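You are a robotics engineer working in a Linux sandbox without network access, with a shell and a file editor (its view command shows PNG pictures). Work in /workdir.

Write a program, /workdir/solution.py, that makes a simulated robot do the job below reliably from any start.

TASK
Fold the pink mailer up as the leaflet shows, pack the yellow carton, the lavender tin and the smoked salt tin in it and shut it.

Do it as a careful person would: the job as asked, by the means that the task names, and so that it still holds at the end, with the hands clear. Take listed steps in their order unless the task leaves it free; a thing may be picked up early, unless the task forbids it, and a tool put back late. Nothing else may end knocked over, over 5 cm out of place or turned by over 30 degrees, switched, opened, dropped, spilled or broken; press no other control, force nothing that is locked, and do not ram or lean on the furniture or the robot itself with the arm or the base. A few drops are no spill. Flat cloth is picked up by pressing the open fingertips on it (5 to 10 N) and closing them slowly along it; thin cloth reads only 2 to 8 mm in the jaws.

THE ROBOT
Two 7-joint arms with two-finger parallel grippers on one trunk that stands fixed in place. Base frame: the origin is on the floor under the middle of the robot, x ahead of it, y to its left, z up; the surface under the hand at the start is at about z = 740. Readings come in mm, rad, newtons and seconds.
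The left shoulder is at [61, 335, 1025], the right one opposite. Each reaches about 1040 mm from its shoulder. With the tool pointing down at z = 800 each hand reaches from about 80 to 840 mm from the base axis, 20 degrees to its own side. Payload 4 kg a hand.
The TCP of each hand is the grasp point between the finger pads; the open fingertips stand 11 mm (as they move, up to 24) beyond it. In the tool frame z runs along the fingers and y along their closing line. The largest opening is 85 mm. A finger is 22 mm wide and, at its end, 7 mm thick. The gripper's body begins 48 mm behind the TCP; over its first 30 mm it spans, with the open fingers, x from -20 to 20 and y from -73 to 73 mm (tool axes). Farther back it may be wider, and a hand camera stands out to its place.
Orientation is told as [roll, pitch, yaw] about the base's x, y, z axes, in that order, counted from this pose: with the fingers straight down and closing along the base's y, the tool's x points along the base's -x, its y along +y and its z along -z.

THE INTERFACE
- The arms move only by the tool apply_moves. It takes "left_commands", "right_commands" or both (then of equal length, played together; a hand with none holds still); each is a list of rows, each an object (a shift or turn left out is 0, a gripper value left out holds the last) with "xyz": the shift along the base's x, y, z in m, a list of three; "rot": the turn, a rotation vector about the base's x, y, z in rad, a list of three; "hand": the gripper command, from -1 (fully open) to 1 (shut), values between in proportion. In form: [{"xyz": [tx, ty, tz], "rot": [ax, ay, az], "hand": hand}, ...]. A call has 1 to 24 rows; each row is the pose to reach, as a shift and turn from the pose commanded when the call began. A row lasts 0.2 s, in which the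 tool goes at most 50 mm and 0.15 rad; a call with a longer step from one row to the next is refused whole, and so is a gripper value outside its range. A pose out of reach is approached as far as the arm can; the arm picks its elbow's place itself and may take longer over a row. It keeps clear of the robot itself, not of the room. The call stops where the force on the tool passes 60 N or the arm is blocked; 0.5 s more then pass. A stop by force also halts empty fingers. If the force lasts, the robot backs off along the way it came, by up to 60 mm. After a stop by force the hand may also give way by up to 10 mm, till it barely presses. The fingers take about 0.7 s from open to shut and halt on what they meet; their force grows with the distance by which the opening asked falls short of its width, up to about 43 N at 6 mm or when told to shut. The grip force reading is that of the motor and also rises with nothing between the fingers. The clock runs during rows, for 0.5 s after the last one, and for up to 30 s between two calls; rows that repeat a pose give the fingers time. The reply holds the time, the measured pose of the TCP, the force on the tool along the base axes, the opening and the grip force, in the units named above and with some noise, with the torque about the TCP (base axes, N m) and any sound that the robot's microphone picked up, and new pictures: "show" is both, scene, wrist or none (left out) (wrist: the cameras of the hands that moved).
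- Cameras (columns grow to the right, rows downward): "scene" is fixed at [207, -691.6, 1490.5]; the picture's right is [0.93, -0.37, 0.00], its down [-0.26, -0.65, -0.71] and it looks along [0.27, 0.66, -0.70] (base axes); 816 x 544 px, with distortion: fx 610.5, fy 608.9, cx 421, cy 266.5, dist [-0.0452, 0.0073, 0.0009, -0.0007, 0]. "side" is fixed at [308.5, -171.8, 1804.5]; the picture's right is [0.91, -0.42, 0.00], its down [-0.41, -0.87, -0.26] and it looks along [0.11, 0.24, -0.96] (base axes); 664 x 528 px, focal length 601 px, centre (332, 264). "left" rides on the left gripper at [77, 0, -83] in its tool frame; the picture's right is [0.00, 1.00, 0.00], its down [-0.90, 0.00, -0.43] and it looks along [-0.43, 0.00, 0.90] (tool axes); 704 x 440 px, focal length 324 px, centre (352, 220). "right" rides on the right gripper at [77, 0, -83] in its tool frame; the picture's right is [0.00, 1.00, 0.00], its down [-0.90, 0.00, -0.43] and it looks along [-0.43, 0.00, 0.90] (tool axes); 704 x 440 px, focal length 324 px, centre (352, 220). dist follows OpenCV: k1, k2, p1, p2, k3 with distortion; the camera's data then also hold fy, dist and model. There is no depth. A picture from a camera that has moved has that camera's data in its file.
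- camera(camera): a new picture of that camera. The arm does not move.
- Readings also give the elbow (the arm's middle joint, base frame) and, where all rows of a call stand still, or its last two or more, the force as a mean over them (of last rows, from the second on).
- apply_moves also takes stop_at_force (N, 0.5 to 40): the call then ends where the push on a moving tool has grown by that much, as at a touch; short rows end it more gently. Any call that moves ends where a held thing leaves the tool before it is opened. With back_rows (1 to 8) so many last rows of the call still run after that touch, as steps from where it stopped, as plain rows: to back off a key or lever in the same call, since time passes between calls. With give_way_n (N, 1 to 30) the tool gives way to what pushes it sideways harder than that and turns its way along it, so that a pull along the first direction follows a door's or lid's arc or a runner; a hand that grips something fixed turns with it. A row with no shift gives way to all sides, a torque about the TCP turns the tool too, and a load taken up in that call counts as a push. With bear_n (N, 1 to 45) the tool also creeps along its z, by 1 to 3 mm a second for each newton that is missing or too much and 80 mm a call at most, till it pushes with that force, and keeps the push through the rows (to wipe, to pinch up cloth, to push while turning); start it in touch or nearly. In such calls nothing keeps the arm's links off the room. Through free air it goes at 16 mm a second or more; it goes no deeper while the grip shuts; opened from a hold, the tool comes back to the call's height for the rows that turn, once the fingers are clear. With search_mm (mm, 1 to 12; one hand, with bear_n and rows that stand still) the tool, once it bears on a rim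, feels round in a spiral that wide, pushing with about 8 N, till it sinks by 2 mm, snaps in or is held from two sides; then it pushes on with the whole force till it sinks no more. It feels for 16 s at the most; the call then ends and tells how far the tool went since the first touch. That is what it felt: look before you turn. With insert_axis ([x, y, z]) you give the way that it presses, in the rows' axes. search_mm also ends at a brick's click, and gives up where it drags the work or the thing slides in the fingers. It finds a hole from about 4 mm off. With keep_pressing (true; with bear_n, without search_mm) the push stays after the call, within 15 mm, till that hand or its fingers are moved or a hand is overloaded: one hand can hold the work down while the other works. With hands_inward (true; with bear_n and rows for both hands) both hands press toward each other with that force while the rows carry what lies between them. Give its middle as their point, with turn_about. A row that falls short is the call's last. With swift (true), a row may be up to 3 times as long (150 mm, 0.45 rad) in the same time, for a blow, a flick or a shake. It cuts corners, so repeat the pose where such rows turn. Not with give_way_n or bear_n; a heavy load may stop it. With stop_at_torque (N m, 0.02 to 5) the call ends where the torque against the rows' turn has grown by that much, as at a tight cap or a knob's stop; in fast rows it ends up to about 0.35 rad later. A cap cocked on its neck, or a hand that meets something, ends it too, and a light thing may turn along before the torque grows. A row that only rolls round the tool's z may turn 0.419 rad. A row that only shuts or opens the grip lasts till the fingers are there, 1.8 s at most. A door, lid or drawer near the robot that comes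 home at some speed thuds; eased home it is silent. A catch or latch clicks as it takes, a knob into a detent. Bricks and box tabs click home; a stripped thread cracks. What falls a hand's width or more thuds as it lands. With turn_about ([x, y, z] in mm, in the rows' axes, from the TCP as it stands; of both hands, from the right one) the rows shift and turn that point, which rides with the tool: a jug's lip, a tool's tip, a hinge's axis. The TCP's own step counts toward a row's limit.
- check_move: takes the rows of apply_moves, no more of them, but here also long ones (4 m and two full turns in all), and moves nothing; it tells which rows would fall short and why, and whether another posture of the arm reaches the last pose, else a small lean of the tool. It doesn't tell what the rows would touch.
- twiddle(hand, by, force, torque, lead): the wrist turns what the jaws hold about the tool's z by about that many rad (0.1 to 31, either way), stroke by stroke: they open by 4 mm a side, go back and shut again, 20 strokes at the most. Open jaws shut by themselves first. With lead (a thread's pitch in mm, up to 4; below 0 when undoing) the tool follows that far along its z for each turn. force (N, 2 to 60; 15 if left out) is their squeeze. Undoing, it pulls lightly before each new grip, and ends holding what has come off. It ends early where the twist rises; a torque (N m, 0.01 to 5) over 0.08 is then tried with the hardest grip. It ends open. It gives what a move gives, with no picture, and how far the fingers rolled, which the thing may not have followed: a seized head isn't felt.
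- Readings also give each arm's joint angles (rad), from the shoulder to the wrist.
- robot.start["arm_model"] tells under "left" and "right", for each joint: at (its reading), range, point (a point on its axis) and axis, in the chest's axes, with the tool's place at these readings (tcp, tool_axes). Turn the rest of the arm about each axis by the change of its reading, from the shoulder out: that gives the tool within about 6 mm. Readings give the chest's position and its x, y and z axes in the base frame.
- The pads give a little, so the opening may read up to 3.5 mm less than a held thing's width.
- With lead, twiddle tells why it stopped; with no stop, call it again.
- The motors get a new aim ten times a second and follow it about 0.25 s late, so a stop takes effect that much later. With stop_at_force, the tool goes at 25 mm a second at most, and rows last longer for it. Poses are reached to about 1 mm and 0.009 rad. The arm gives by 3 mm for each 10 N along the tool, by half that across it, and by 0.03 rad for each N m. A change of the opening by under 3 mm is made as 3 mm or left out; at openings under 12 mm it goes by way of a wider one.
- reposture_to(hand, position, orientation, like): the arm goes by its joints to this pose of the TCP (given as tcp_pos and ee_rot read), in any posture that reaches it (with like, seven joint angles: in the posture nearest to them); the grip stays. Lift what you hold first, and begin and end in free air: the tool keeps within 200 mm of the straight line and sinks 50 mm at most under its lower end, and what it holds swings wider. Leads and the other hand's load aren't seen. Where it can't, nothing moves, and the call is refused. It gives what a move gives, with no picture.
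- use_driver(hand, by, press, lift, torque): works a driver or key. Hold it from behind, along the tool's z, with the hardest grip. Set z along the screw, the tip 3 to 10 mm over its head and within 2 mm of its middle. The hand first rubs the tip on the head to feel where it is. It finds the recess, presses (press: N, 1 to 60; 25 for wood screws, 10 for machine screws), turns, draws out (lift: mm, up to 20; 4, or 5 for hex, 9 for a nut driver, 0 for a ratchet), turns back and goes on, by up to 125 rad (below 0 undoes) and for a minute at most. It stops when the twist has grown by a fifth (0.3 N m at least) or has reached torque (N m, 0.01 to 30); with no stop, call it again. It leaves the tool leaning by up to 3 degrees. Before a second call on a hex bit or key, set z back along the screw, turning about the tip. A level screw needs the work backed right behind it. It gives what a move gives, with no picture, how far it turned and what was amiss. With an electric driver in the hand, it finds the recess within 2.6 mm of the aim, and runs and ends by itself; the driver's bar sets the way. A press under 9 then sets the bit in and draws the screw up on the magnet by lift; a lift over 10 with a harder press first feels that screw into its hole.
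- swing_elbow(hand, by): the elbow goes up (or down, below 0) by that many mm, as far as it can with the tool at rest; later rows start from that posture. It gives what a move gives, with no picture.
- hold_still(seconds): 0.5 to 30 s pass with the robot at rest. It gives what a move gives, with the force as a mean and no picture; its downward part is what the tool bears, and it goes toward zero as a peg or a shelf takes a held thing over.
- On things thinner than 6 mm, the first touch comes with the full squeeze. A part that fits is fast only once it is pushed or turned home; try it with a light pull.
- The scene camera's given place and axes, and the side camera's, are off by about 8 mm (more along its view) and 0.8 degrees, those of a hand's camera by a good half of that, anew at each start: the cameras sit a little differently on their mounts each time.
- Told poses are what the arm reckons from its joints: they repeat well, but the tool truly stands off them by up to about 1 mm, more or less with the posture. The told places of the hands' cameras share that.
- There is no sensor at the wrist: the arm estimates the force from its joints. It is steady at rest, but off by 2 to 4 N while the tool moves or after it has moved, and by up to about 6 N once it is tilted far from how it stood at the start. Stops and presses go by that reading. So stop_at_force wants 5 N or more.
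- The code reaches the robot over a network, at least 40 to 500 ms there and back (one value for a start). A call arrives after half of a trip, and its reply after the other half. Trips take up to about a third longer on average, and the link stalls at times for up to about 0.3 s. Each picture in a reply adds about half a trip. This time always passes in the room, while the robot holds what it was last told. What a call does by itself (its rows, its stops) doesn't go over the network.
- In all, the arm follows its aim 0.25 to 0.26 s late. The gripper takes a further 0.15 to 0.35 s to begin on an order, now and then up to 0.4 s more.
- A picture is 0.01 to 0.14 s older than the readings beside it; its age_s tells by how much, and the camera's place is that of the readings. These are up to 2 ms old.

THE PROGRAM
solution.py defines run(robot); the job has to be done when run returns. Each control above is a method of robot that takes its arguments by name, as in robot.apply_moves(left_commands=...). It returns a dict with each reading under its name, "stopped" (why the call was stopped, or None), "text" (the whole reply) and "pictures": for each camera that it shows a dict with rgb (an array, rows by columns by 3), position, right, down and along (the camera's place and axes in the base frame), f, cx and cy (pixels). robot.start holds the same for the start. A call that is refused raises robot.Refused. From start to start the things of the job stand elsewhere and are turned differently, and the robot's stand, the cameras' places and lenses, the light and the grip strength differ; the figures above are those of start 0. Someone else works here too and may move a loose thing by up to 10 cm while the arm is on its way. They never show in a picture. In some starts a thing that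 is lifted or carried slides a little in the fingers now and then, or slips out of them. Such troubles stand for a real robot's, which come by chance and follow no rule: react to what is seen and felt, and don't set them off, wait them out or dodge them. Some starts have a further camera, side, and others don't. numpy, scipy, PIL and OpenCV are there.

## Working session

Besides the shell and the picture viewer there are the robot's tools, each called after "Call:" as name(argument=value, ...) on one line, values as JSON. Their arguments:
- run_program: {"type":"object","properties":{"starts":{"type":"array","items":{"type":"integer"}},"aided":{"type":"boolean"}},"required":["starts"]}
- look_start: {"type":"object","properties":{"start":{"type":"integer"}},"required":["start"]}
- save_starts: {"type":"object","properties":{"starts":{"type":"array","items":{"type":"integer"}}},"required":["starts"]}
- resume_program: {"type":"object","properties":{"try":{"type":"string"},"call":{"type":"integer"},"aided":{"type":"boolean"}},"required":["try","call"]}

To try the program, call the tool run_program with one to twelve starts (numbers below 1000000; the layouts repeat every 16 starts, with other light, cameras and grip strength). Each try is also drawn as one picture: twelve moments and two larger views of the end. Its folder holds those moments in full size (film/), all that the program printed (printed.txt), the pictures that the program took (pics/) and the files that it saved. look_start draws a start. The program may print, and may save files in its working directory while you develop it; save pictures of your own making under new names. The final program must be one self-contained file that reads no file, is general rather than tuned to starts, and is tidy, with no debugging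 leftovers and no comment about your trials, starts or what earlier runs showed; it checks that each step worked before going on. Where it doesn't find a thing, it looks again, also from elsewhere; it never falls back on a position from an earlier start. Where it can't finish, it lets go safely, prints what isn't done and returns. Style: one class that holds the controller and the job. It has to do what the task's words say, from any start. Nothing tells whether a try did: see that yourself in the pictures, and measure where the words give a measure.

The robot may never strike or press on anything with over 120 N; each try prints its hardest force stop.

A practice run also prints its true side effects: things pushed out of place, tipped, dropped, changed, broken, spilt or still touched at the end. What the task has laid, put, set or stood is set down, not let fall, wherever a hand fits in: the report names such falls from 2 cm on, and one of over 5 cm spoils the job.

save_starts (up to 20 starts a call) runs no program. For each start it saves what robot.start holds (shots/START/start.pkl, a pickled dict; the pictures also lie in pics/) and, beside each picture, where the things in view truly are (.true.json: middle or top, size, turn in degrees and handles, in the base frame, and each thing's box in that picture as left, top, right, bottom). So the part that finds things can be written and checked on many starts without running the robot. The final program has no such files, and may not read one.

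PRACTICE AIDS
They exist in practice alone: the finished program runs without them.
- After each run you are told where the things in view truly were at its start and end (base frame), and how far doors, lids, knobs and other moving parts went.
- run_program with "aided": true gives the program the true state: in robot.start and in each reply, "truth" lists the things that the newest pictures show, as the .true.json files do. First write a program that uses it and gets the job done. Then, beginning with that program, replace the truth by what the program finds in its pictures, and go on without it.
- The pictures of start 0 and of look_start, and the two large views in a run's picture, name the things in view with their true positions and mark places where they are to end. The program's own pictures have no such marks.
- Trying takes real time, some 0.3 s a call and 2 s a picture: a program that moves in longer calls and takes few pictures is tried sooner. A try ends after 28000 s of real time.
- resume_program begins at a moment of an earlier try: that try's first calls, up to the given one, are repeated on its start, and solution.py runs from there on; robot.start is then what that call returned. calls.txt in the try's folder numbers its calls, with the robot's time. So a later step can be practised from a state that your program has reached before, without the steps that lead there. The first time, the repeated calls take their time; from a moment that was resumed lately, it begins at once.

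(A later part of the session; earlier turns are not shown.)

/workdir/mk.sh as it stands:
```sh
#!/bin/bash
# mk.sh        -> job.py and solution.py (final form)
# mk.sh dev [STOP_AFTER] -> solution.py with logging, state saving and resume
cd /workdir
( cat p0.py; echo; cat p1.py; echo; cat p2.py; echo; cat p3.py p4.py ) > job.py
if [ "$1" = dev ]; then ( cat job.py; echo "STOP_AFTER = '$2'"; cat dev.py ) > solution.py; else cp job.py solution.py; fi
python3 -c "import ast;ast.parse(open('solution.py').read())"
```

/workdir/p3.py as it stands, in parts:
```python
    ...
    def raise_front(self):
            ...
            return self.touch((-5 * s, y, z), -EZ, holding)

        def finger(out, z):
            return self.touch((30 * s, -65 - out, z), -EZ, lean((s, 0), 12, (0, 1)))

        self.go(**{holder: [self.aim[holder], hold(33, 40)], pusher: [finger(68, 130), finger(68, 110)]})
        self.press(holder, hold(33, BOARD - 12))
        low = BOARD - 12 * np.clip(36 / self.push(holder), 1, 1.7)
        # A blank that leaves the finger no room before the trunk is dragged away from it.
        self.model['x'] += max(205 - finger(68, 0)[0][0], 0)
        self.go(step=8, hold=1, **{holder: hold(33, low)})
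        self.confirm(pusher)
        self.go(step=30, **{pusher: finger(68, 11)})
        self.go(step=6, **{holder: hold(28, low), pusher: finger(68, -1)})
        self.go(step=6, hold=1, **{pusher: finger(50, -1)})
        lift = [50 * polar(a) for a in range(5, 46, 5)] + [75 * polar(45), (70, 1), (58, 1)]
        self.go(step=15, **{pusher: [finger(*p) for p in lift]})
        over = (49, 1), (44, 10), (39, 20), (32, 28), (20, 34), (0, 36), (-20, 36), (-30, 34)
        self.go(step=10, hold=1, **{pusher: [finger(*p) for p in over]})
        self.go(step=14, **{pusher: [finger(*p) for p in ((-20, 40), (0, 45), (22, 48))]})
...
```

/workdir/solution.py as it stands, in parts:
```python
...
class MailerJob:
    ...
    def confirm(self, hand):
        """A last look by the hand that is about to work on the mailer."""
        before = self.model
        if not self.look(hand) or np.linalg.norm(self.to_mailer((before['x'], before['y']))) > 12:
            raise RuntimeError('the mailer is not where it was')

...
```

```bash
cd /workdir && python3 - <<'E'
s=open('p3.py').read()
a=s.index("        # A blank that leaves")
b=s.index("        self.confirm(pusher)")
s=s[:a]+s[b:]
open('p3.py','w').write(s)
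E
./mk.sh && awk 'length>120' solution.py | wc -l && sed -n '/def raise_front/,/def lid_edge/p' solution.py
```

```text
0
    def raise_front(self):
        """One hand holds the floor down; a finger of the other lifts the front wall by its edge, gets
        under it and pushes it over."""
        pusher = 'right' if self.model['yaw'] > -115 else 'left'
        holder, s = OTHER[pusher], SIDES[pusher]
        holding = turn(EZ, -self.model['yaw']) @ lean((0, s), 30, (-1, 0))

        def hold(y, z):
            return self.touch((-5 * s, y, z), -EZ, holding)

        def finger(out, z):
            return self.touch((30 * s, -65 - out, z), -EZ, lean((s, 0), 12, (0, 1)))

        self.go(**{holder: [self.aim[holder], hold(33, 40)], pusher: [finger(68, 130), finger(68, 110)]})
        self.press(holder, hold(33, BOARD - 12))
        low = BOARD - 12 * np.clip(36 / self.push(holder), 1, 1.7)
        self.confirm(pusher)
        self.go(step=30, **{pusher: finger(68, 11)})
        self.go(step=6, **{holder: hold(28, low), pusher: finger(68, -1)})
        self.go(step=6, hold=1, **{pusher: finger(50, -1)})
        lift = [50 * polar(a) for a in range(5, 46, 5)] + [75 * polar(45), (70, 1), (58, 1)]
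        self.go(step=15, **{pusher: [finger(*p) for p in lift]})
        over = (49, 1), (44, 10), (39, 20), (32, 28), (20, 34), (0, 36), (-20, 36), (-30, 34)
        self.go(step=10, hold=1, **{pusher: [finger(*p) for p in over]})
        self.go(step=14, **{pusher: [finger(*p) for p in ((-20, 40), (0, 45), (22, 48))]})
        self.go(**{pusher: finger(40, 130), holder: [hold(33, 30), hold(33, 110)]})
        self.model['front'] = 75.0

    def lid_edge(self, back):
```

Call:
run_program(starts=[112,113,114,115,116,117,118,119,120,121,126,127])

```text
start 112: the program ran to its end; ended at 580 s after 267 calls; force stops 0; side effects: none; picture: runs/060_start112/film.png
truly, at the start (base frame, mm): pink mailer middle [374.0, 139.0, 741.0], turned -60.0 degrees; yellow carton middle [477.0, -216.0, 755.0], turned 172.0 degrees; pink mailer inside top [377.0, 141.0, 743.0], turned -60.0 degrees; lavender tin middle [455.0, -375.0, 756.0], turned 172.0 degrees; smoked salt tin middle [466.0, -296.0, 756.0], turned 172.0 degrees; pink mailer right back ear middle [500.0, 86.0, 741.0], turned to 0.0 degrees (shut 90.0, open 0.0); pink mailer right lid wing middle [569.0, 136.0, 741.0], turned to 0.0 degrees (shut 90.0, open 0.0); pink mailer back wall middle [447.0, 181.0, 741.0], turned to -0.0 degrees (shut 90.0, open 0.0); pink mailer lid middle [519.0, 222.0, 741.0], turned to -0.0 degrees (shut 90.0, open 0.0); pink mailer right outer wall middle [432.0, 36.0, 741.0], turned to -0.0 degrees (shut 90.0, open 0.0); pink mailer right wall top middle [449.0, 6.0, 741.0], turned to 0.0 degrees (shut 90.0, open 0.0); pink mailer right inner wall middle [465.0, -23.0, 741.0], turned to 0.0 degrees (shut 90.0, open 0.0); pink mailer tuck flap middle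 [588.0, 261.0, 741.0], turned to -0.0 degrees (shut 90.0, open 0.0); pink mailer left lid wing middle [471.0, 309.0, 741.0], turned to 0.0 degrees (shut 90.0, open 0.0); orange prep tray middle [467.0, -294.0, 745.0], turned 172.0 degrees; pink mailer right front ear middle [355.0, 4.0, 741.0], turned to -0.0 degrees (shut 90.0, open 0.0)
truly, at the end (base frame, mm): pink mailer middle [425.0, 229.0, 741.0], turned -90.0 degrees; yellow carton middle [399.0, 228.0, 754.0], turned -91.0 degrees; pink mailer inside top [429.0, 229.0, 743.0], turned -90.0 degrees; lavender tin middle [448.0, 274.0, 755.0], turned 170.0 degrees; smoked salt tin middle [447.0, 210.0, 755.0], turned 172.0 degrees; pink mailer left wall top middle [426.0, 315.0, 802.0], turned to 92.8 degrees (shut 90.0, open 0.0); pink mailer right wall top middle [425.0, 144.0, 803.0], turned to 90.3 degrees (shut 90.0, open 0.0); pink mailer left outer wall middle [426.0, 318.0, 772.0], turned to 89.6 degrees (shut 90.0, open 0.0); pink mailer left lid wing middle [427.0, 307.0, 778.0], turned to 89.0 degrees (shut 90.0, open 0.0); pink mailer right outer wall middle [425.0, 141.0, 772.0], turned to 89.5 degrees (shut 90.0, open 0.0); pink mailer right lid wing middle [426.0, 152.0, 778.0], turned to 89.0 degrees (shut 90.0, open 0.0); pink mailer left front ear middle [395.0, 315.0, 771.0], turned to 89.5 degrees (shut 90.0, open 0.0); pink mailer left inner wall middle [426.0, 311.0, 772.0], turned to 86.5 degrees (shut 90.0, open 0.0); pink mailer right front ear middle [394.0, 145.0, 771.0], turned to 89.5 degrees (shut 90.0, open 0.0); pink mailer right inner wall middle [425.0, 148.0, 772.0], turned to 89.0 degrees (shut 90.0, open 0.0); pink mailer left back ear middle [455.0, 314.0, 770.0], turned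 to 89.5 degrees (shut 90.0, open 0.0)
truly, parts that move: pink mailer right back ear turns from 90 (shut) to 0 (open) degrees: 0 at the start, -78.8 to 172 on the way, 89.5 at the end; pink mailer right lid wing turns from 90 (shut) to 0 (open) degrees: 0 at the start, -0.3 to 161.9 on the way, 89 at the end; pink mailer back wall turns from 90 (shut) to 0 (open) degrees: -0 at the start, -0.1 to 163.9 on the way, 91.2 at the end; pink mailer lid turns from 90 (shut) to 0 (open) degrees: -0 at the start, -2.8 to 91.3 on the way, 91.3 at the end; pink mailer right outer wall turns from 90 (shut) to 0 (open) degrees: -0 at the start, -0 to 90.5 on the way, 89.5 at the end; pink mailer right wall top turns from 90 (shut) to 0 (open) degrees: 0 at the start, -0.6 to 98.7 on the way, 90.3 at the end; pink mailer right inner wall turns from 90 (shut) to 0 (open) degrees: 0 at the start, 0 to 109.4 on the way, 89 at the end; pink mailer tuck flap turns from 90 (shut) to 0 (open) degrees: -0 at the start, -0 to 124.7 on the way, 88.3 at the end
The mailer is folded, packed and shut.

start 113: the program ran to its end; ended at 541 s after 290 calls; force stops 0; side effects: none; picture: runs/060_start113/film.png
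truly, at the start (base frame, mm): pink mailer middle [446.0, 102.0, 741.0], turned -86.0 degrees; yellow carton middle [746.0, -187.0, 755.0], turned 111.0 degrees; pink mailer inside top [450.0, 102.0, 743.0], turned -86.0 degrees; lavender tin middle [596.0, -244.0, 756.0], turned 111.0 degrees; smoked salt tin middle [671.0, -215.0, 756.0], turned 111.0 degrees; pink mailer left back ear middle [521.0, 216.0, 741.0], turned to 0.0 degrees (shut 90.0, open 0.0); pink mailer back wall middle [531.0, 108.0, 741.0], turned to -0.0 degrees (shut 90.0, open 0.0); pink mailer left outer wall middle [437.0, 220.0, 741.0], turned to -0.0 degrees (shut 90.0, open 0.0); pink mailer left lid wing middle [606.0, 214.0, 741.0], turned to 0.0 degrees (shut 90.0, open 0.0); pink mailer left wall top middle [435.0, 254.0, 741.0], turned to 0.0 degrees (shut 90.0, open 0.0); pink mailer lid middle [613.0, 114.0, 741.0], turned to -0.0 degrees (shut 90.0, open 0.0); pink mailer left inner wall middle [432.0, 287.0, 741.0], turned to 0.0 degrees (shut 90.0, open 0.0); pink mailer left front ear middle [355.0, 204.0, 741.0], turned to -0.0 degrees (shut 90.0, open 0.0); orange prep tray middle [673.0, -215.0, 745.0], turned 111.0 degrees; pink mailer front wall middle [362.0, 95.0, 741.0], turned to 0.0 degrees (shut 90.0, open 0.0); pink mailer right back ear middle [537.0, 0.0, 741.0], turned to 0.0 degrees (shut 90.0, open 0.0)
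truly, at the end (base frame, mm): pink mailer middle [422.0, 232.0, 741.0], turned -89.0 degrees; yellow carton middle [398.0, 231.0, 754.0], turned -90.0 degrees; pink mailer inside top [426.0, 232.0, 743.0], turned -89.0 degrees; lavender tin middle [440.0, 279.0, 755.0], turned 114.0 degrees; smoked salt tin middle [445.0, 213.0, 755.0], turned 112.0 degrees; pink mailer left wall top middle [421.0, 317.0, 802.0], turned to 93.0 degrees (shut 90.0, open 0.0); pink mailer right wall top middle [424.0, 147.0, 803.0], turned to 89.7 degrees (shut 90.0, open 0.0); pink mailer left outer wall middle [421.0, 320.0, 772.0], turned to 89.6 degrees (shut 90.0, open 0.0); pink mailer left lid wing middle [422.0, 309.0, 778.0], turned to 89.0 degrees (shut 90.0, open 0.0); pink mailer right outer wall middle [424.0, 143.0, 772.0], turned to 89.5 degrees (shut 90.0, open 0.0); pink mailer right lid wing middle [425.0, 154.0, 778.0], turned to 89.0 degrees (shut 90.0, open 0.0); pink mailer right front ear middle [393.0, 146.0, 771.0], turned to 89.5 degrees (shut 90.0, open 0.0); pink mailer left front ear middle [390.0, 316.0, 771.0], turned to 89.5 degrees (shut 90.0, open 0.0); pink mailer left inner wall middle [421.0, 313.0, 772.0], turned to 86.3 degrees (shut 90.0, open 0.0); pink mailer right inner wall middle [424.0, 150.0, 773.0], turned to 89.6 degrees (shut 90.0, open 0.0); pink mailer left back ear middle [451.0, 317.0, 770.0], turned to 89.5 degrees (shut 90.0, open 0.0)
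truly, parts that move: pink mailer left back ear turns from 90 (shut) to 0 (open) degrees: 0 at the start, -78.8 to 156.6 on the way, 89.5 at the end; pink mailer back wall turns from 90 (shut) to 0 (open) degrees: -0 at the start, -0.1 to 163.7 on the way, 91.2 at the end; pink mailer left outer wall turns from 90 (shut) to 0 (open) degrees: -0 at the start, -0 to 90.4 on the way, 89.6 at the end; pink mailer left lid wing turns from 90 (shut) to 0 (open) degrees: 0 at the start, 0 to 164.8 on the way, 89 at the end; pink mailer left wall top turns from 90 (shut) to 0 (open) degrees: 0 at the start, -0.7 to 99.1 on the way, 93 at the end; pink mailer lid turns from 90 (shut) to 0 (open) degrees: -0 at the start, -2.3 to 91.3 on the way, 91.3 at the end; pink mailer left inner wall turns from 90 (shut) to 0 (open) degrees: 0 at the start, 0 to 108.9 on the way, 86.3 at the end; pink mailer left front ear turns from 90 (shut) to 0 (open) degrees: -0 at the start, -68.5 to 160.9 on the way, 89.5 at the end
The mailer is folded, packed and shut.

start 114: the program ran to its end; ended at 547 s after 266 calls; force stops 0; side effects: none; picture: runs/060_start114/film.png
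truly, at the start (base frame, mm): pink mailer middle [371.0, 316.0, 741.0], turned -135.0 degrees; yellow carton middle [416.0, -217.0, 755.0], turned 20.0 degrees; pink mailer inside top [373.0, 313.0, 743.0], turned -135.0 degrees; lavender tin middle [362.0, -67.0, 756.0], turned 20.0 degrees; smoked salt tin middle [389.0, -142.0, 756.0], turned 20.0 degrees; mailer leaflet middle [717.0, 320.0, 873.0], turned -80.0 degrees; pink mailer left back ear middle [506.0, 334.0, 741.0], turned to 0.0 degrees (shut 90.0, open 0.0); pink mailer left outer wall middle [455.0, 400.0, 741.0], turned to -0.0 degrees (shut 90.0, open 0.0); pink mailer left wall top middle [479.0, 424.0, 741.0], turned to 0.0 degrees (shut 90.0, open 0.0); pink mailer left lid wing middle [559.0, 268.0, 741.0], turned to 0.0 degrees (shut 90.0, open 0.0); pink mailer left inner wall middle [502.0, 448.0, 741.0], turned to 0.0 degrees (shut 90.0, open 0.0); pink mailer back wall middle [430.0, 256.0, 741.0], turned to -0.0 degrees (shut 90.0, open 0.0); pink mailer lid middle [489.0, 198.0, 741.0], turned to -0.0 degrees (shut 90.0, open 0.0); pink mailer left front ear middle [389.0, 452.0, 741.0], turned to -0.0 degrees (shut 90.0, open 0.0); pink mailer front wall middle [311.0, 376.0, 741.0], turned to 0.0 degrees (shut 90.0, open 0.0); pink mailer tuck flap middle [545.0, 142.0, 741.0], turned to -0.0 degrees (shut 90.0, open 0.0)
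truly, at the end (base frame, mm): pink mailer middle [426.0, 228.0, 741.0], turned -90.0 degrees; yellow carton middle [402.0, 228.0, 754.0], turned 89.0 degrees; pink mailer inside top [430.0, 228.0, 743.0], turned -90.0 degrees; lavender tin middle [448.0, 272.0, 755.0], turned 20.0 degrees; smoked salt tin middle [449.0, 208.0, 755.0], turned 19.0 degrees; pink mailer left wall top middle [426.0, 314.0, 802.0], turned to 93.0 degrees (shut 90.0, open 0.0); pink mailer right wall top middle [426.0, 143.0, 803.0], turned to 90.2 degrees (shut 90.0, open 0.0); pink mailer left outer wall middle [426.0, 317.0, 772.0], turned to 89.6 degrees (shut 90.0, open 0.0); pink mailer left lid wing middle [427.0, 306.0, 778.0], turned to 89.0 degrees (shut 90.0, open 0.0); pink mailer right outer wall middle [426.0, 140.0, 772.0], turned to 89.5 degrees (shut 90.0, open 0.0); pink mailer right lid wing middle [426.0, 151.0, 778.0], turned to 89.0 degrees (shut 90.0, open 0.0); pink mailer left front ear middle [396.0, 314.0, 771.0], turned to 89.5 degrees (shut 90.0, open 0.0); pink mailer left inner wall middle [426.0, 310.0, 772.0], turned to 86.3 degrees (shut 90.0, open 0.0); pink mailer right front ear middle [395.0, 143.0, 771.0], turned to 89.5 degrees (shut 90.0, open 0.0); pink mailer right inner wall middle [426.0, 147.0, 773.0], turned to 89.2 degrees (shut 90.0, open 0.0); pink mailer left back ear middle [456.0, 313.0, 770.0], turned to 89.5 degrees (shut 90.0, open 0.0)
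truly, parts that move: pink mailer left back ear turns from 90 (shut) to 0 (open) degrees: 0 at the start, -78.8 to 156.3 on the way, 89.5 at the end; pink mailer left outer wall turns from 90 (shut) to 0 (open) degrees: -0 at the start, -0.1 to 90.4 on the way, 89.6 at the end; pink mailer left wall top turns from 90 (shut) to 0 (open) degrees: 0 at the start, -0.7 to 99.1 on the way, 93 at the end; pink mailer left lid wing turns from 90 (shut) to 0 (open) degrees: 0 at the start, 0 to 164.9 on the way, 89 at the end; pink mailer left inner wall turns from 90 (shut) to 0 (open) degrees: 0 at the start, 0 to 109.3 on the way, 86.3 at the end; pink mailer back wall turns from 90 (shut) to 0 (open) degrees: -0 at the start, -0.1 to 163.6 on the way, 91.2 at the end; pink mailer lid turns from 90 (shut) to 0 (open) degrees: -0 at the start, -2.1 to 91.3 on the way, 91.3 at the end; pink mailer left front ear turns from 90 (shut) to 0 (open) degrees: -0 at the start, -67.9 to 158.9 on the way, 89.5 at the end
The mailer is folded, packed and shut.

start 115: the program ran to its end; ended at 682 s after 297 calls; force stops 0; side effects: none; picture: runs/060_start115/film.png
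truly, at the start (base frame, mm): pink mailer middle [416.0, 162.0, 741.0], turned -83.0 degrees; yellow carton middle [493.0, -189.0, 755.0], turned 102.0 degrees; pink mailer inside top [420.0, 163.0, 743.0], turned -83.0 degrees; lavender tin middle [336.0, -221.0, 756.0], turned 102.0 degrees; smoked salt tin middle [415.0, -205.0, 756.0], turned 102.0 degrees; pink mailer back wall middle [500.0, 173.0, 741.0], turned to -0.0 degrees (shut 90.0, open 0.0); pink mailer lid middle [583.0, 183.0, 741.0], turned to -0.0 degrees (shut 90.0, open 0.0); pink mailer left back ear middle [485.0, 280.0, 741.0], turned to 0.0 degrees (shut 90.0, open 0.0); pink mailer left lid wing middle [571.0, 282.0, 741.0], turned to 0.0 degrees (shut 90.0, open 0.0); pink mailer right back ear middle [512.0, 65.0, 741.0], turned to 0.0 degrees (shut 90.0, open 0.0); pink mailer left outer wall middle [402.0, 280.0, 741.0], turned to -0.0 degrees (shut 90.0, open 0.0); pink mailer right lid wing middle [595.0, 84.0, 741.0], turned to 0.0 degrees (shut 90.0, open 0.0); pink mailer tuck flap middle [661.0, 193.0, 741.0], turned to -0.0 degrees (shut 90.0, open 0.0); orange prep tray middle [417.0, -205.0, 745.0], turned 102.0 degrees; pink mailer left wall top middle [397.0, 314.0, 741.0], turned to 0.0 degrees (shut 90.0, open 0.0); pink mailer right outer wall middle [431.0, 44.0, 741.0], turned to -0.0 degrees (shut 90.0, open 0.0)
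truly, at the end (base frame, mm): pink mailer middle [425.0, 231.0, 741.0], turned -90.0 degrees; yellow carton middle [400.0, 232.0, 754.0], turned 89.0 degrees; pink mailer inside top [429.0, 231.0, 743.0], turned -90.0 degrees; lavender tin middle [446.0, 277.0, 755.0], turned 152.0 degrees; smoked salt tin middle [447.0, 212.0, 755.0], turned 112.0 degrees; pink mailer right wall top middle [425.0, 145.0, 803.0], turned to 89.6 degrees (shut 90.0, open 0.0); pink mailer left wall top middle [425.0, 316.0, 802.0], turned to 92.9 degrees (shut 90.0, open 0.0); pink mailer right outer wall middle [425.0, 142.0, 772.0], turned to 89.5 degrees (shut 90.0, open 0.0); pink mailer left outer wall middle [425.0, 319.0, 772.0], turned to 89.6 degrees (shut 90.0, open 0.0); pink mailer right lid wing middle [426.0, 153.0, 778.0], turned to 89.0 degrees (shut 90.0, open 0.0); pink mailer left lid wing middle [426.0, 308.0, 778.0], turned to 89.0 degrees (shut 90.0, open 0.0); pink mailer right front ear middle [394.0, 145.0, 771.0], turned to 89.5 degrees (shut 90.0, open 0.0); pink mailer left front ear middle [394.0, 316.0, 771.0], turned to 89.5 degrees (shut 90.0, open 0.0); pink mailer right inner wall middle [425.0, 149.0, 773.0], turned to 89.7 degrees (shut 90.0, open 0.0); pink mailer left inner wall middle [425.0, 312.0, 772.0], turned to 86.4 degrees (shut 90.0, open 0.0); pink mailer right back ear middle [455.0, 146.0, 770.0], turned to 89.5 degrees (shut 90.0, open 0.0)
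truly, parts that move: pink mailer back wall turns from 90 (shut) to 0 (open) degrees: -0 at the start, -0.1 to 163.7 on the way, 91.2 at the end; pink mailer lid turns from 90 (shut) to 0 (open) degrees: -0 at the start, -1.8 to 91.4 on the way, 91.3 at the end; pink mailer left back ear turns from 90 (shut) to 0 (open) degrees: 0 at the start, -78.8 to 158.6 on the way, 89.5 at the end; pink mailer left lid wing turns from 90 (shut) to 0 (open) degrees: 0 at the start, 0 to 167.6 on the way, 89 at the end; pink mailer right back ear turns from 90 (shut) to 0 (open) degrees: 0 at the start, -78.8 to 171.5 on the way, 89.5 at the end; pink mailer left outer wall turns from 90 (shut) to 0 (open) degrees: -0 at the start, -0 to 90.4 on the way, 89.6 at the end; pink mailer right lid wing turns from 90 (shut) to 0 (open) degrees: 0 at the start, -0.2 to 164 on the way, 89 at the end; pink mailer tuck flap turns from 90 (shut) to 0 (open) degrees: -0 at the start, -0 to 124.5 on the way, 88.2 at the end
The mailer is folded, packed and shut.

start 116: the program ran to its end; ended at 621 s after 271 calls; force stops 0; side effects: none; picture: runs/060_start116/film.png
truly, at the start (base frame, mm): pink mailer middle [403.0, 201.0, 741.0], turned -20.0 degrees; yellow carton middle [501.0, -37.0, 755.0], turned -104.0 degrees; pink mailer inside top [404.0, 205.0, 743.0], turned -20.0 degrees; lavender tin middle [657.0, -74.0, 756.0], turned -104.0 degrees; smoked salt tin middle [579.0, -55.0, 756.0], turned -104.0 degrees; pink mailer right lid wing middle [554.0, 324.0, 741.0], turned to 0.0 degrees (shut 90.0, open 0.0); pink mailer lid middle [461.0, 359.0, 741.0], turned to -0.0 degrees (shut 90.0, open 0.0); pink mailer right back ear middle [533.0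, 242.0, 741.0], turned to 0.0 degrees (shut 90.0, open 0.0); pink mailer back wall middle [432.0, 281.0, 741.0], turned to -0.0 degrees (shut 90.0, open 0.0); mailer leaflet middle [755.0, 308.0, 873.0], turned -99.0 degrees; pink mailer tuck flap middle [488.0, 433.0, 741.0], turned to -0.0 degrees (shut 90.0, open 0.0); napkin middle [576.0, -334.0, 757.0], its own corners [[554.0, -335.0, 740.0], [508.0, -407.0, 741.0], [603.0, -336.0, 741.0], [611.0, -210.0, 743.0]], 23% lying open; orange prep tray middle [577.0, -55.0, 745.0], turned -104.0 degrees; pink mailer right outer wall middle [514.0, 160.0, 741.0], turned to -0.0 degrees (shut 90.0, open 0.0); pink mailer left lid wing middle [368.0, 393.0, 741.0], turned to 0.0 degrees (shut 90.0, open 0.0); pink mailer right wall top middle [546.0, 148.0, 741.0], turned to 0.0 degrees (shut 90.0, open 0.0)
truly, at the end (base frame, mm): pink mailer middle [425.0, 233.0, 741.0], turned -90.0 degrees; yellow carton middle [403.0, 235.0, 754.0], turned -91.0 degrees; pink mailer inside top [429.0, 233.0, 743.0], turned -90.0 degrees; lavender tin middle [447.0, 280.0, 755.0], turned -100.0 degrees; smoked salt tin middle [449.0, 216.0, 755.0], turned -104.0 degrees; pink mailer right wall top middle [425.0, 148.0, 802.0], turned to 91.5 degrees (shut 90.0, open 0.0); pink mailer left wall top middle [425.0, 318.0, 802.0], turned to 92.8 degrees (shut 90.0, open 0.0); pink mailer right outer wall middle [425.0, 145.0, 772.0], turned to 89.6 degrees (shut 90.0, open 0.0); pink mailer right lid wing middle [426.0, 156.0, 778.0], turned to 89.1 degrees (shut 90.0, open 0.0); pink mailer left outer wall middle [425.0, 322.0, 772.0], turned to 89.6 degrees (shut 90.0, open 0.0); pink mailer left lid wing middle [426.0, 310.0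, 778.0], turned to 89.0 degrees (shut 90.0, open 0.0); pink mailer right front ear middle [395.0, 148.0, 771.0], turned to 89.5 degrees (shut 90.0, open 0.0); pink mailer right inner wall middle [425.0, 152.0, 772.0], turned to 87.8 degrees (shut 90.0, open 0.0); pink mailer left front ear middle [394.0, 318.0, 771.0], turned to 89.5 degrees (shut 90.0, open 0.0); pink mailer left inner wall middle [425.0, 314.0, 772.0], turned to 86.5 degrees (shut 90.0, open 0.0); pink mailer right back ear middle [455.0, 148.0, 770.0], turned to 89.5 degrees (shut 90.0, open 0.0)
truly, parts that move: pink mailer right lid wing turns from 90 (shut) to 0 (open) degrees: 0 at the start, 0 to 165.2 on the way, 89.1 at the end; pink mailer lid turns from 90 (shut) to 0 (open) degrees: -0 at the start, -2.1 to 91.4 on the way, 91.4 at the end; pink mailer right back ear turns from 90 (shut) to 0 (open) degrees: 0 at the start, -78.8 to 172 on the way, 89.5 at the end; pink mailer back wall turns from 90 (shut) to 0 (open) degrees: -0 at the start, -0.1 to 163.6 on the way, 91.1 at the end; pink mailer tuck flap turns from 90 (shut) to 0 (open) degrees: -0 at the start, -0 to 127 on the way, 88.2 at the end; pink mailer right outer wall turns from 90 (shut) to 0 (open) degrees: -0 at the start, -0 to 90.4 on the way, 89.6 at the end; pink mailer left lid wing turns from 90 (shut) to 0 (open) degrees: 0 at the start, 0 to 164.7 on the way, 89 at the end; pink mailer right wall top turns from 90 (shut) to 0 (open) degrees: 0 at the start, -0.5 to 99 on the way, 91.5 at the end
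The mailer is folded, packed and shut.

start 117: the program ran to its end; ended at 547 s after 270 calls; force stops 0; side effects: none; picture: runs/060_start117/film.png
truly, at the start (base frame, mm): pink mailer middle [449.0, 219.0, 741.0], turned -42.0 degrees; yellow carton middle [498.0, -324.0, 755.0], turned 8.0 degrees; pink mailer inside top [452.0, 222.0, 743.0], turned -42.0 degrees; lavender tin middle [477.0, -166.0, 756.0], turned 8.0 degrees; smoked salt tin middle [488.0, -245.0, 756.0], turned 8.0 degrees; pink mailer back wall middle [506.0, 283.0, 741.0], turned to -0.0 degrees (shut 90.0, open 0.0); pink mailer right back ear middle [586.0, 210.0, 741.0], turned to 0.0 degrees (shut 90.0, open 0.0); pink mailer right outer wall middle [539.0, 141.0, 741.0], turned to -0.0 degrees (shut 90.0, open 0.0); pink mailer front wall middle [394.0, 156.0, 741.0], turned to 0.0 degrees (shut 90.0, open 0.0); pink mailer right wall top middle [564.0, 118.0, 741.0], turned to 0.0 degrees (shut 90.0, open 0.0); pink mailer lid middle [560.0, 345.0, 741.0], turned to -0.0 degrees (shut 90.0, open 0.0); pink mailer right front ear middle [476.0, 85.0, 741.0], turned to -0.0 degrees (shut 90.0, open 0.0); pink mailer left back ear middle [423.0, 354.0, 741.0], turned to 0.0 degrees (shut 90.0, open 0.0); pink mailer right lid wing middle [635.0, 279.0, 741.0], turned to 0.0 degrees (shut 90.0, open 0.0); pink mailer left outer wall middle [360.0, 298.0, 741.0], turned to -0.0 degrees (shut 90.0, open 0.0); pink mailer right inner wall middle [589.0, 96.0, 741.0], turned to 0.0 degrees (shut 90.0, open 0.0)
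truly, at the end (base frame, mm): pink mailer middle [424.0, 229.0, 741.0], turned -90.0 degrees; yellow carton middle [398.0, 229.0, 754.0], turned 89.0 degrees; pink mailer inside top [428.0, 229.0, 743.0], turned -90.0 degrees; lavender tin middle [444.0, 275.0, 755.0], turned 9.0 degrees; smoked salt tin middle [445.0, 210.0, 755.0], turned 7.0 degrees; pink mailer right wall top middle [423.0, 144.0, 803.0], turned to 89.9 degrees (shut 90.0, open 0.0); pink mailer left wall top middle [424.0, 314.0, 802.0], turned to 92.8 degrees (shut 90.0, open 0.0); pink mailer right outer wall middle [423.0, 141.0, 772.0], turned to 89.5 degrees (shut 90.0, open 0.0); pink mailer right lid wing middle [424.0, 152.0, 778.0], turned to 89.0 degrees (shut 90.0, open 0.0); pink mailer left outer wall middle [424.0, 318.0, 772.0], turned to 89.6 degrees (shut 90.0, open 0.0); pink mailer left lid wing middle [425.0, 307.0, 778.0], turned to 89.0 degrees (shut 90.0, open 0.0); pink mailer right front ear middle [393.0, 144.0, 771.0], turned to 89.5 degrees (shut 90.0, open 0.0); pink mailer right inner wall middle [423.0, 148.0, 773.0], turned to 89.4 degrees (shut 90.0, open 0.0); pink mailer left front ear middle [394.0, 314.0, 771.0], turned to 89.5 degrees (shut 90.0, open 0.0); pink mailer left inner wall middle [424.0, 311.0, 772.0], turned to 86.6 degrees (shut 90.0, open 0.0); pink mailer right back ear middle [453.0, 144.0, 770.0], turned to 89.5 degrees (shut 90.0, open 0.0)
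truly, parts that move: pink mailer back wall turns from 90 (shut) to 0 (open) degrees: -0 at the start, -0 to 163.8 on the way, 91.2 at the end; pink mailer right back ear turns from 90 (shut) to 0 (open) degrees: 0 at the start, -78.8 to 169.5 on the way, 89.5 at the end; pink mailer right outer wall turns from 90 (shut) to 0 (open) degrees: -0 at the start, -0 to 90.5 on the way, 89.5 at the end; pink mailer front wall turns from 90 (shut) to 0 (open) degrees: 0 at the start, 0 to 155.3 on the way, 89.2 at the end; pink mailer right wall top turns from 90 (shut) to 0 (open) degrees: 0 at the start, -0.6 to 98.6 on the way, 89.9 at the end; pink mailer lid turns from 90 (shut) to 0 (open) degrees: -0 at the start, -1.7 to 91.3 on the way, 91.3 at the end; pink mailer right front ear turns from 90 (shut) to 0 (open) degrees: -0 at the start, -53.1 to 157.1 on the way, 89.5 at the end; pink mailer left back ear turns from 90 (shut) to 0 (open) degrees: 0 at the start, -78.8 to 156.9 on the way, 89.6 at the end
The mailer is folded, packed and shut.

start 118: the program ran to its end; ended at 525 s after 270 calls; force stops 0; side effects: none; picture: runs/060_start118/film.png
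truly, at the start (base frame, mm): pink mailer middle [464.0, 230.0, 741.0], turned -73.0 degrees; yellow carton middle [673.0, 49.0, 755.0], turned -174.0 degrees; pink mailer inside top [468.0, 231.0, 743.0], turned -73.0 degrees; lavender tin middle [690.0, -110.0, 756.0], turned -174.0 degrees; smoked salt tin middle [682.0, -30.0, 756.0], turned -174.0 degrees; pink mailer left outer wall middle [429.0, 344.0, 741.0], turned to -0.0 degrees (shut 90.0, open 0.0); pink mailer left back ear middle [512.0, 358.0, 741.0], turned to 0.0 degrees (shut 90.0, open 0.0); pink mailer left wall top middle [420.0, 376.0, 741.0], turned to 0.0 degrees (shut 90.0, open 0.0); pink mailer back wall middle [545.0, 254.0, 741.0], turned to -0.0 degrees (shut 90.0, open 0.0); pink mailer left front ear middle [353.0, 310.0, 741.0], turned to -0.0 degrees (shut 90.0, open 0.0); pink mailer front wall middle [383.0, 205.0, 741.0], turned to 0.0 degrees (shut 90.0, open 0.0); pink mailer left inner wall middle [410.0, 408.0, 741.0], turned to 0.0 degrees (shut 90.0, open 0.0); pink mailer left lid wing middle [596.0, 373.0, 741.0], turned to 0.0 degrees (shut 90.0, open 0.0); pink mailer lid middle [624.0, 278.0, 741.0], turned to -0.0 degrees (shut 90.0, open 0.0); pink mailer right outer wall middle [498.0, 116.0, 741.0], turned to -0.0 degrees (shut 90.0, open 0.0); pink mailer right back ear middle [575.0, 150.0, 741.0], turned to 0.0 degrees (shut 90.0, open 0.0)
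truly, at the end (base frame, mm): pink mailer middle [425.0, 258.0, 741.0], turned -91.0 degrees; yellow carton middle [400.0, 259.0, 754.0], turned -91.0 degrees; pink mailer inside top [429.0, 258.0, 743.0], turned -91.0 degrees; lavender tin middle [449.0, 303.0, 755.0], turned -170.0 degrees; smoked salt tin middle [447.0, 238.0, 755.0], turned -173.0 degrees; pink mailer right wall top middle [424.0, 173.0, 802.0], turned to 90.6 degrees (shut 90.0, open 0.0); pink mailer left wall top middle [426.0, 344.0, 802.0], turned to 92.6 degrees (shut 90.0, open 0.0); pink mailer right outer wall middle [424.0, 170.0, 772.0], turned to 89.5 degrees (shut 90.0, open 0.0); pink mailer left outer wall middle [426.0, 347.0, 772.0], turned to 89.6 degrees (shut 90.0, open 0.0); pink mailer right lid wing middle [425.0, 181.0, 778.0], turned to 89.0 degrees (shut 90.0, open 0.0); pink mailer left lid wing middle [427.0, 336.0, 778.0], turned to 89.0 degrees (shut 90.0, open 0.0); pink mailer left front ear middle [395.0, 344.0, 771.0], turned to 89.5 degrees (shut 90.0, open 0.0); pink mailer right front ear middle [393.0, 174.0, 771.0], turned to 89.5 degrees (shut 90.0, open 0.0); pink mailer right inner wall middle [424.0, 177.0, 772.0], turned to 88.7 degrees (shut 90.0, open 0.0); pink mailer left inner wall middle [426.0, 340.0, 772.0], turned to 86.7 degrees (shut 90.0, open 0.0); pink mailer right back ear middle [453.0, 173.0, 770.0], turned to 89.5 degrees (shut 90.0, open 0.0)
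truly, parts that move: pink mailer left outer wall turns from 90 (shut) to 0 (open) degrees: -0 at the start, -0 to 90.4 on the way, 89.6 at the end; pink mailer left back ear turns from 90 (shut) to 0 (open) degrees: 0 at the start, -78.8 to 158.6 on the way, 89.5 at the end; pink mailer left wall top turns from 90 (shut) to 0 (open) degrees: 0 at the start, -0.8 to 99 on the way, 92.6 at the end; pink mailer back wall turns from 90 (shut) to 0 (open) degrees: -0 at the start, -0.1 to 163.9 on the way, 91.2 at the end; pink mailer left front ear turns from 90 (shut) to 0 (open) degrees: -0 at the start, -69.1 to 159.2 on the way, 89.5 at the end; pink mailer front wall turns from 90 (shut) to 0 (open) degrees: 0 at the start, 0 to 159.9 on the way, 89.2 at the end; pink mailer left inner wall turns from 90 (shut) to 0 (open) degrees: 0 at the start, 0 to 109.3 on the way, 86.7 at the end; pink mailer left lid wing turns from 90 (shut) to 0 (open) degrees: 0 at the start, 0 to 163.8 on the way, 89 at the end
The mailer is folded, packed and shut.

start 119: the program ran to its end; ended at 542 s after 280 calls; force stops 1, the hardest at 60 N; side effects: none; picture: runs/060_start119/film.png
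truly, at the start (base frame, mm): pink mailer middle [497.0, 164.0, 741.0], turned -91.0 degrees; yellow carton middle [622.0, -260.0, 755.0], turned -68.0 degrees; pink mailer inside top [501.0, 163.0, 743.0], turned -91.0 degrees; lavender tin middle [771.0, -200.0, 756.0], turned -68.0 degrees; smoked salt tin middle [697.0, -230.0, 756.0], turned -68.0 degrees; pink mailer left outer wall middle [500.0, 282.0, 741.0], turned to -0.0 degrees (shut 90.0, open 0.0); pink mailer left wall top middle [500.0, 316.0, 741.0], turned to 0.0 degrees (shut 90.0, open 0.0); pink mailer left front ear middle [416.0, 274.0, 741.0], turned to -0.0 degrees (shut 90.0, open 0.0); pink mailer left back ear middle [583.0, 270.0, 741.0], turned to 0.0 degrees (shut 90.0, open 0.0); pink mailer front wall middle [413.0, 165.0, 741.0], turned to 0.0 degrees (shut 90.0, open 0.0); pink mailer back wall middle [582.0, 162.0, 741.0], turned to -0.0 degrees (shut 90.0, open 0.0); pink mailer left inner wall middle [501.0, 350.0, 741.0], turned to 0.0 degrees (shut 90.0, open 0.0); pink mailer left lid wing middle [667.0, 259.0, 741.0], turned to 0.0 degrees (shut 90.0, open 0.0); pink mailer right outer wall middle [495.0, 45.0, 741.0], turned to -0.0 degrees (shut 90.0, open 0.0); pink mailer lid middle [665.0, 160.0, 741.0], turned to -0.0 degrees (shut 90.0, open 0.0); pink mailer right front ear middle [412.0, 57.0, 741.0], turned to -0.0 degrees (shut 90.0, open 0.0)
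truly, at the end (base frame, mm): pink mailer middle [455.0, 233.0, 741.0], turned -90.0 degrees; yellow carton middle [431.0, 235.0, 754.0], turned 90.0 degrees; pink mailer inside top [459.0, 233.0, 743.0], turned -90.0 degrees; lavender tin middle [474.0, 279.0, 755.0], turned -66.0 degrees; smoked salt tin middle [476.0, 216.0, 755.0], turned -68.0 degrees; pink mailer right wall top middle [455.0, 148.0, 803.0], turned to 90.1 degrees (shut 90.0, open 0.0); pink mailer left wall top middle [454.0, 318.0, 802.0], turned to 92.8 degrees (shut 90.0, open 0.0); pink mailer right outer wall middle [455.0, 145.0, 772.0], turned to 89.5 degrees (shut 90.0, open 0.0); pink mailer right lid wing middle [456.0, 156.0, 778.0], turned to 89.0 degrees (shut 90.0, open 0.0); pink mailer left outer wall middle [454.0, 322.0, 772.0], turned to 89.6 degrees (shut 90.0, open 0.0); pink mailer left lid wing middle [455.0, 310.0, 778.0], turned to 89.0 degrees (shut 90.0, open 0.0); pink mailer right front ear middle [424.0, 148.0, 771.0], turned to 89.5 degrees (shut 90.0, open 0.0); pink mailer right inner wall middle [455.0, 152.0, 773.0], turned to 89.3 degrees (shut 90.0, open 0.0); pink mailer left front ear middle [423.0, 318.0, 771.0], turned to 89.5 degrees (shut 90.0, open 0.0); pink mailer left inner wall middle [454.0, 314.0, 772.0], turned to 86.5 degrees (shut 90.0, open 0.0); pink mailer right back ear middle [485.0, 148.0, 770.0], turned to 89.5 degrees (shut 90.0, open 0.0)
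truly, parts that move: pink mailer left outer wall turns from 90 (shut) to 0 (open) degrees: -0 at the start, -0 to 90.4 on the way, 89.6 at the end; pink mailer left wall top turns from 90 (shut) to 0 (open) degrees: 0 at the start, -0.5 to 98.2 on the way, 92.8 at the end; pink mailer left front ear turns from 90 (shut) to 0 (open) degrees: -0 at the start, -57 to 159.8 on the way, 89.5 at the end; pink mailer left back ear turns from 90 (shut) to 0 (open) degrees: 0 at the start, -78.8 to 158.3 on the way, 89.6 at the end; pink mailer front wall turns from 90 (shut) to 0 (open) degrees: 0 at the start, 0 to 156.4 on the way, 89.2 at the end; pink mailer back wall turns from 90 (shut) to 0 (open) degrees: -0 at the start, -0 to 163.4 on the way, 91.2 at the end; pink mailer left inner wall turns from 90 (shut) to 0 (open) degrees: 0 at the start, 0 to 109.7 on the way, 86.5 at the end; pink mailer left lid wing turns from 90 (shut) to 0 (open) degrees: 0 at the start, 0 to 166.8 on the way, 89 at the end
raising the front wall: stopped in row 2 (left hand): the force on the tool passed its limit at 60 N (the readings are from after the stop); the commanded pose is now the measured one
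The mailer is folded, packed and shut.

start 120: the program ran to its end; ended at 559 s after 267 calls; force stops 0; side effects: none; picture: runs/060_start120/film.png
truly, at the start (base frame, mm): pink mailer middle [339.0, 149.0, 741.0], turned -75.0 degrees; yellow carton middle [306.0, -183.0, 755.0], turned -163.0 degrees; pink mailer inside top [343.0, 150.0, 743.0], turned -75.0 degrees; lavender tin middle [354.0, -336.0, 756.0], turned -163.0 degrees; smoked salt tin middle [330.0, -260.0, 756.0], turned -163.0 degrees; pink mailer right lid wing middle [527.0, 97.0, 741.0], turned to 0.0 degrees (shut 90.0, open 0.0); pink mailer lid middle [500.0, 193.0, 741.0], turned to -0.0 degrees (shut 90.0, open 0.0); pink mailer tuck flap middle [577.0, 214.0, 741.0], turned to -0.0 degrees (shut 90.0, open 0.0); pink mailer right back ear middle [448.0, 66.0, 741.0], turned to 0.0 degrees (shut 90.0, open 0.0); pink mailer back wall middle [421.0, 172.0, 741.0], turned to -0.0 degrees (shut 90.0, open 0.0); napkin middle [576.0, -484.0, 757.0], its own corners [[554.0, -485.0, 740.0], [509.0, -557.0, 741.0], [603.0, -486.0, 741.0], [611.0, -360.0, 743.0]], 23% lying open; mailer leaflet middle [755.0, 43.0, 873.0], turned -87.0 degrees; pink mailer left lid wing middle [475.0, 289.0, 741.0], turned to 0.0 degrees (shut 90.0, open 0.0); pink mailer right outer wall middle [370.0, 35.0, 741.0], turned to -0.0 degrees (shut 90.0, open 0.0); pink mailer right wall top middle [379.0, 2.0, 741.0], turned to 0.0 degrees (shut 90.0, open 0.0); pink mailer left back ear middle [391.0, 276.0, 741.0], turned to 0.0 degrees (shut 90.0, open 0.0)
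truly, at the end (base frame, mm): pink mailer middle [424.0, 233.0, 741.0], turned -91.0 degrees; yellow carton middle [399.0, 234.0, 754.0], turned -92.0 degrees; lavender tin middle [447.0, 278.0, 755.0], turned -83.0 degrees; smoked salt tin middle [446.0, 213.0, 755.0], turned -95.0 degrees; pink mailer right wall top middle [422.0, 148.0, 802.0], turned to 90.5 degrees (shut 90.0, open 0.0); pink mailer left wall top middle [426.0, 318.0, 802.0], turned to 92.8 degrees (shut 90.0, open 0.0); pink mailer right outer wall middle [422.0, 144.0, 772.0], turned to 89.5 degrees (shut 90.0, open 0.0); pink mailer right lid wing middle [423.0, 155.0, 778.0], turned to 89.0 degrees (shut 90.0, open 0.0); pink mailer left outer wall middle [426.0, 321.0, 772.0], turned to 89.6 degrees (shut 90.0, open 0.0); pink mailer left lid wing middle [427.0, 310.0, 778.0], turned to 89.0 degrees (shut 90.0, open 0.0); pink mailer right inner wall middle [422.0, 151.0, 772.0], turned to 88.8 degrees (shut 90.0, open 0.0); pink mailer right front ear middle [392.0, 148.0, 771.0], turned to 89.5 degrees (shut 90.0, open 0.0); pink mailer left front ear middle [396.0, 319.0, 771.0], turned to 89.5 degrees (shut 90.0, open 0.0); pink mailer left inner wall middle [426.0, 314.0, 772.0], turned to 86.5 degrees (shut 90.0, open 0.0); pink mailer right back ear middle [452.0, 147.0, 770.0], turned to 89.5 degrees (shut 90.0, open 0.0); pink mailer lid middle [425.0, 233.0, 800.0], turned to 91.3 degrees (shut 90.0, open 0.0)
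truly, parts that move: pink mailer right lid wing turns from 90 (shut) to 0 (open) degrees: 0 at the start, -0.2 to 166.7 on the way, 89 at the end; pink mailer lid turns from 90 (shut) to 0 (open) degrees: -0 at the start, -2.7 to 91.3 on the way, 91.3 at the end; pink mailer tuck flap turns from 90 (shut) to 0 (open) degrees: -0 at the start, -0 to 125.8 on the way, 88.3 at the end; pink mailer right back ear turns from 90 (shut) to 0 (open) degrees: 0 at the start, -78.8 to 168 on the way, 89.5 at the end; pink mailer back wall turns from 90 (shut) to 0 (open) degrees: -0 at the start, -0.1 to 163.7 on the way, 91.2 at the end; pink mailer left lid wing turns from 90 (shut) to 0 (open) degrees: 0 at the start, 0 to 164.1 on the way, 89 at the end; pink mailer right outer wall turns from 90 (shut) to 0 (open) degrees: -0 at the start, -0 to 90.5 on the way, 89.5 at the end; pink mailer right wall top turns from 90 (shut) to 0 (open) degrees: 0 at the start, -0.6 to 99 on the way, 90.5 at the end
The mailer is folded, packed and shut.

start 121: the program ran to its end; ended at 548 s after 291 calls; force stops 0; side effects: none; picture: runs/060_start121/film.png
truly, at the start (base frame, mm): pink mailer middle [312.0, 215.0, 741.0], turned -99.0 degrees; yellow carton middle [390.0, -310.0, 755.0], turned 2.0 degrees; pink mailer inside top [316.0, 214.0, 743.0], turned -99.0 degrees; lavender tin middle [384.0, -150.0, 756.0], turned 2.0 degrees; smoked salt tin middle [387.0, -230.0, 756.0], turned 2.0 degrees; pink mailer lid middle [477.0, 190.0, 741.0], turned to -0.0 degrees (shut 90.0, open 0.0); pink mailer tuck flap middle [556.0, 178.0, 741.0], turned to -0.0 degrees (shut 90.0, open 0.0); pink mailer left lid wing middle [493.0, 288.0, 741.0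], turned to 0.0 degrees (shut 90.0, open 0.0); orange prep tray middle [387.0, -232.0, 745.0], turned 2.0 degrees; pink mailer back wall middle [396.0, 202.0, 741.0], turned to -0.0 degrees (shut 90.0, open 0.0); pink mailer right lid wing middle [463.0, 91.0, 741.0], turned to 0.0 degrees (shut 90.0, open 0.0); mailer leaflet middle [749.0, 141.0, 873.0], turned -94.0 degrees; pink mailer left back ear middle [410.0, 310.0, 741.0], turned to 0.0 degrees (shut 90.0, open 0.0); pink mailer right back ear middle [377.0, 95.0, 741.0], turned to 0.0 degrees (shut 90.0, open 0.0); napkin middle [576.0, -434.0, 757.0], its own corners [[554.0, -435.0, 740.0], [509.0, -507.0, 741.0], [603.0, -436.0, 741.0], [611.0, -310.0, 743.0]], 23% lying open; pink mailer left outer wall middle [330.0, 333.0, 741.0], turned to -0.0 degrees (shut 90.0, open 0.0)
truly, at the end (base frame, mm): pink mailer middle [423.0, 229.0, 741.0], turned -89.0 degrees; yellow carton middle [401.0, 229.0, 754.0], turned 90.0 degrees; pink mailer inside top [427.0, 229.0, 743.0], turned -89.0 degrees; lavender tin middle [445.0, 275.0, 755.0], turned 63.0 degrees; smoked salt tin middle [447.0, 210.0, 755.0], turned 43.0 degrees; pink mailer right wall top middle [424.0, 144.0, 803.0], turned to 89.7 degrees (shut 90.0, open 0.0); pink mailer left wall top middle [422.0, 314.0, 802.0], turned to 92.9 degrees (shut 90.0, open 0.0); pink mailer right outer wall middle [424.0, 141.0, 772.0], turned to 89.5 degrees (shut 90.0, open 0.0); pink mailer left outer wall middle [422.0, 318.0, 772.0], turned to 89.6 degrees (shut 90.0, open 0.0); pink mailer right lid wing middle [425.0, 152.0, 778.0], turned to 89.0 degrees (shut 90.0, open 0.0); pink mailer left lid wing middle [423.0, 306.0, 778.0], turned to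 89.0 degrees (shut 90.0, open 0.0); pink mailer right front ear middle [394.0, 144.0, 771.0], turned to 89.5 degrees (shut 90.0, open 0.0); pink mailer right inner wall middle [424.0, 148.0, 773.0], turned to 89.6 degrees (shut 90.0, open 0.0); pink mailer left front ear middle [392.0, 314.0, 771.0], turned to 89.5 degrees (shut 90.0, open 0.0); pink mailer left inner wall middle [422.0, 310.0, 772.0], turned to 86.5 degrees (shut 90.0, open 0.0); pink mailer left back ear middle [452.0, 315.0, 770.0], turned to 89.5 degrees (shut 90.0, open 0.0)
truly, parts that move: pink mailer lid turns from 90 (shut) to 0 (open) degrees: -0 at the start, -2.3 to 91.3 on the way, 91.3 at the end; pink mailer tuck flap turns from 90 (shut) to 0 (open) degrees: -0 at the start, -0 to 125.8 on the way, 88.3 at the end; pink mailer left lid wing turns from 90 (shut) to 0 (open) degrees: 0 at the start, 0 to 163.5 on the way, 89 at the end; pink mailer back wall turns from 90 (shut) to 0 (open) degrees: -0 at the start, -0.1 to 163.9 on the way, 91.2 at the end; pink mailer right lid wing turns from 90 (shut) to 0 (open) degrees: 0 at the start, -0.3 to 167.1 on the way, 89 at the end; pink mailer left back ear turns from 90 (shut) to 0 (open) degrees: 0 at the start, -78.8 to 156.6 on the way, 89.5 at the end; pink mailer right back ear turns from 90 (shut) to 0 (open) degrees: 0 at the start, -78.8 to 172 on the way, 89.5 at the end; pink mailer left outer wall turns from 90 (shut) to 0 (open) degrees: -0 at the start, -0 to 90.4 on the way, 89.6 at the end
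The mailer is folded, packed and shut.

start 126: the program ran to its end; ended at 531 s after 270 calls; force stops 0; side effects: none; picture: runs/060_start126/film.png
truly, at the start (base frame, mm): pink mailer middle [465.0, 305.0, 741.0], turned -155.0 degrees; yellow carton middle [426.0, -188.0, 755.0], turned -18.0 degrees; pink mailer inside top [466.0, 302.0, 743.0], turned -155.0 degrees; lavender tin middle [476.0, -36.0, 756.0], turned -18.0 degrees; smoked salt tin middle [451.0, -112.0, 756.0], turned -18.0 degrees; pink mailer back wall middle [501.0, 229.0, 741.0], turned to -0.0 degrees (shut 90.0, open 0.0); pink mailer right back ear middle [402.0, 184.0, 741.0], turned to 0.0 degrees (shut 90.0, open 0.0); pink mailer right outer wall middle [357.0, 254.0, 741.0], turned to -0.0 degrees (shut 90.0, open 0.0); pink mailer front wall middle [429.0, 381.0, 741.0], turned to 0.0 degrees (shut 90.0, open 0.0); pink mailer left back ear middle [598.0, 277.0, 741.0], turned to 0.0 degrees (shut 90.0, open 0.0); pink mailer lid middle [536.0, 154.0, 741.0], turned to -0.0 degrees (shut 90.0, open 0.0); pink mailer left outer wall middle [572.0, 356.0, 741.0], turned to -0.0 degrees (shut 90.0, open 0.0); orange prep tray middle [450.0, -114.0, 745.0], turned -18.0 degrees; pink mailer right wall top middle [326.0, 240.0, 741.0], turned to -0.0 degrees (shut 90.0, open 0.0); pink mailer right lid wing middle [446.0, 111.0, 741.0], turned to 0.0 degrees (shut 90.0, open 0.0); pink mailer right front ear middle [331.0, 334.0, 741.0], turned to -0.0 degrees (shut 90.0, open 0.0)
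truly, at the end (base frame, mm): pink mailer middle [425.0, 231.0, 741.0], turned -90.0 degrees; yellow carton middle [401.0, 232.0, 754.0], turned 89.0 degrees; pink mailer inside top [429.0, 231.0, 743.0], turned -90.0 degrees; lavender tin middle [448.0, 277.0, 755.0], turned -29.0 degrees; smoked salt tin middle [449.0, 213.0, 755.0], turned -19.0 degrees; pink mailer right wall top middle [424.0, 146.0, 802.0], turned to 91.0 degrees (shut 90.0, open 0.0); pink mailer left wall top middle [425.0, 317.0, 802.0], turned to 93.1 degrees (shut 90.0, open 0.0); pink mailer right outer wall middle [424.0, 143.0, 772.0], turned to 89.5 degrees (shut 90.0, open 0.0); pink mailer right lid wing middle [425.0, 154.0, 778.0], turned to 89.0 degrees (shut 90.0, open 0.0); pink mailer left outer wall middle [425.0, 320.0, 772.0], turned to 89.6 degrees (shut 90.0, open 0.0); pink mailer left lid wing middle [426.0, 309.0, 778.0], turned to 89.2 degrees (shut 90.0, open 0.0); pink mailer right front ear middle [393.0, 146.0, 771.0], turned to 89.5 degrees (shut 90.0, open 0.0); pink mailer right inner wall middle [424.0, 150.0, 772.0], turned to 88.3 degrees (shut 90.0, open 0.0); pink mailer left front ear middle [394.0, 317.0, 771.0], turned to 89.5 degrees (shut 90.0, open 0.0); pink mailer left inner wall middle [425.0, 313.0, 772.0], turned to 86.2 degrees (shut 90.0, open 0.0); pink mailer right back ear middle [454.0, 146.0, 770.0], turned to 89.5 degrees (shut 90.0, open 0.0)
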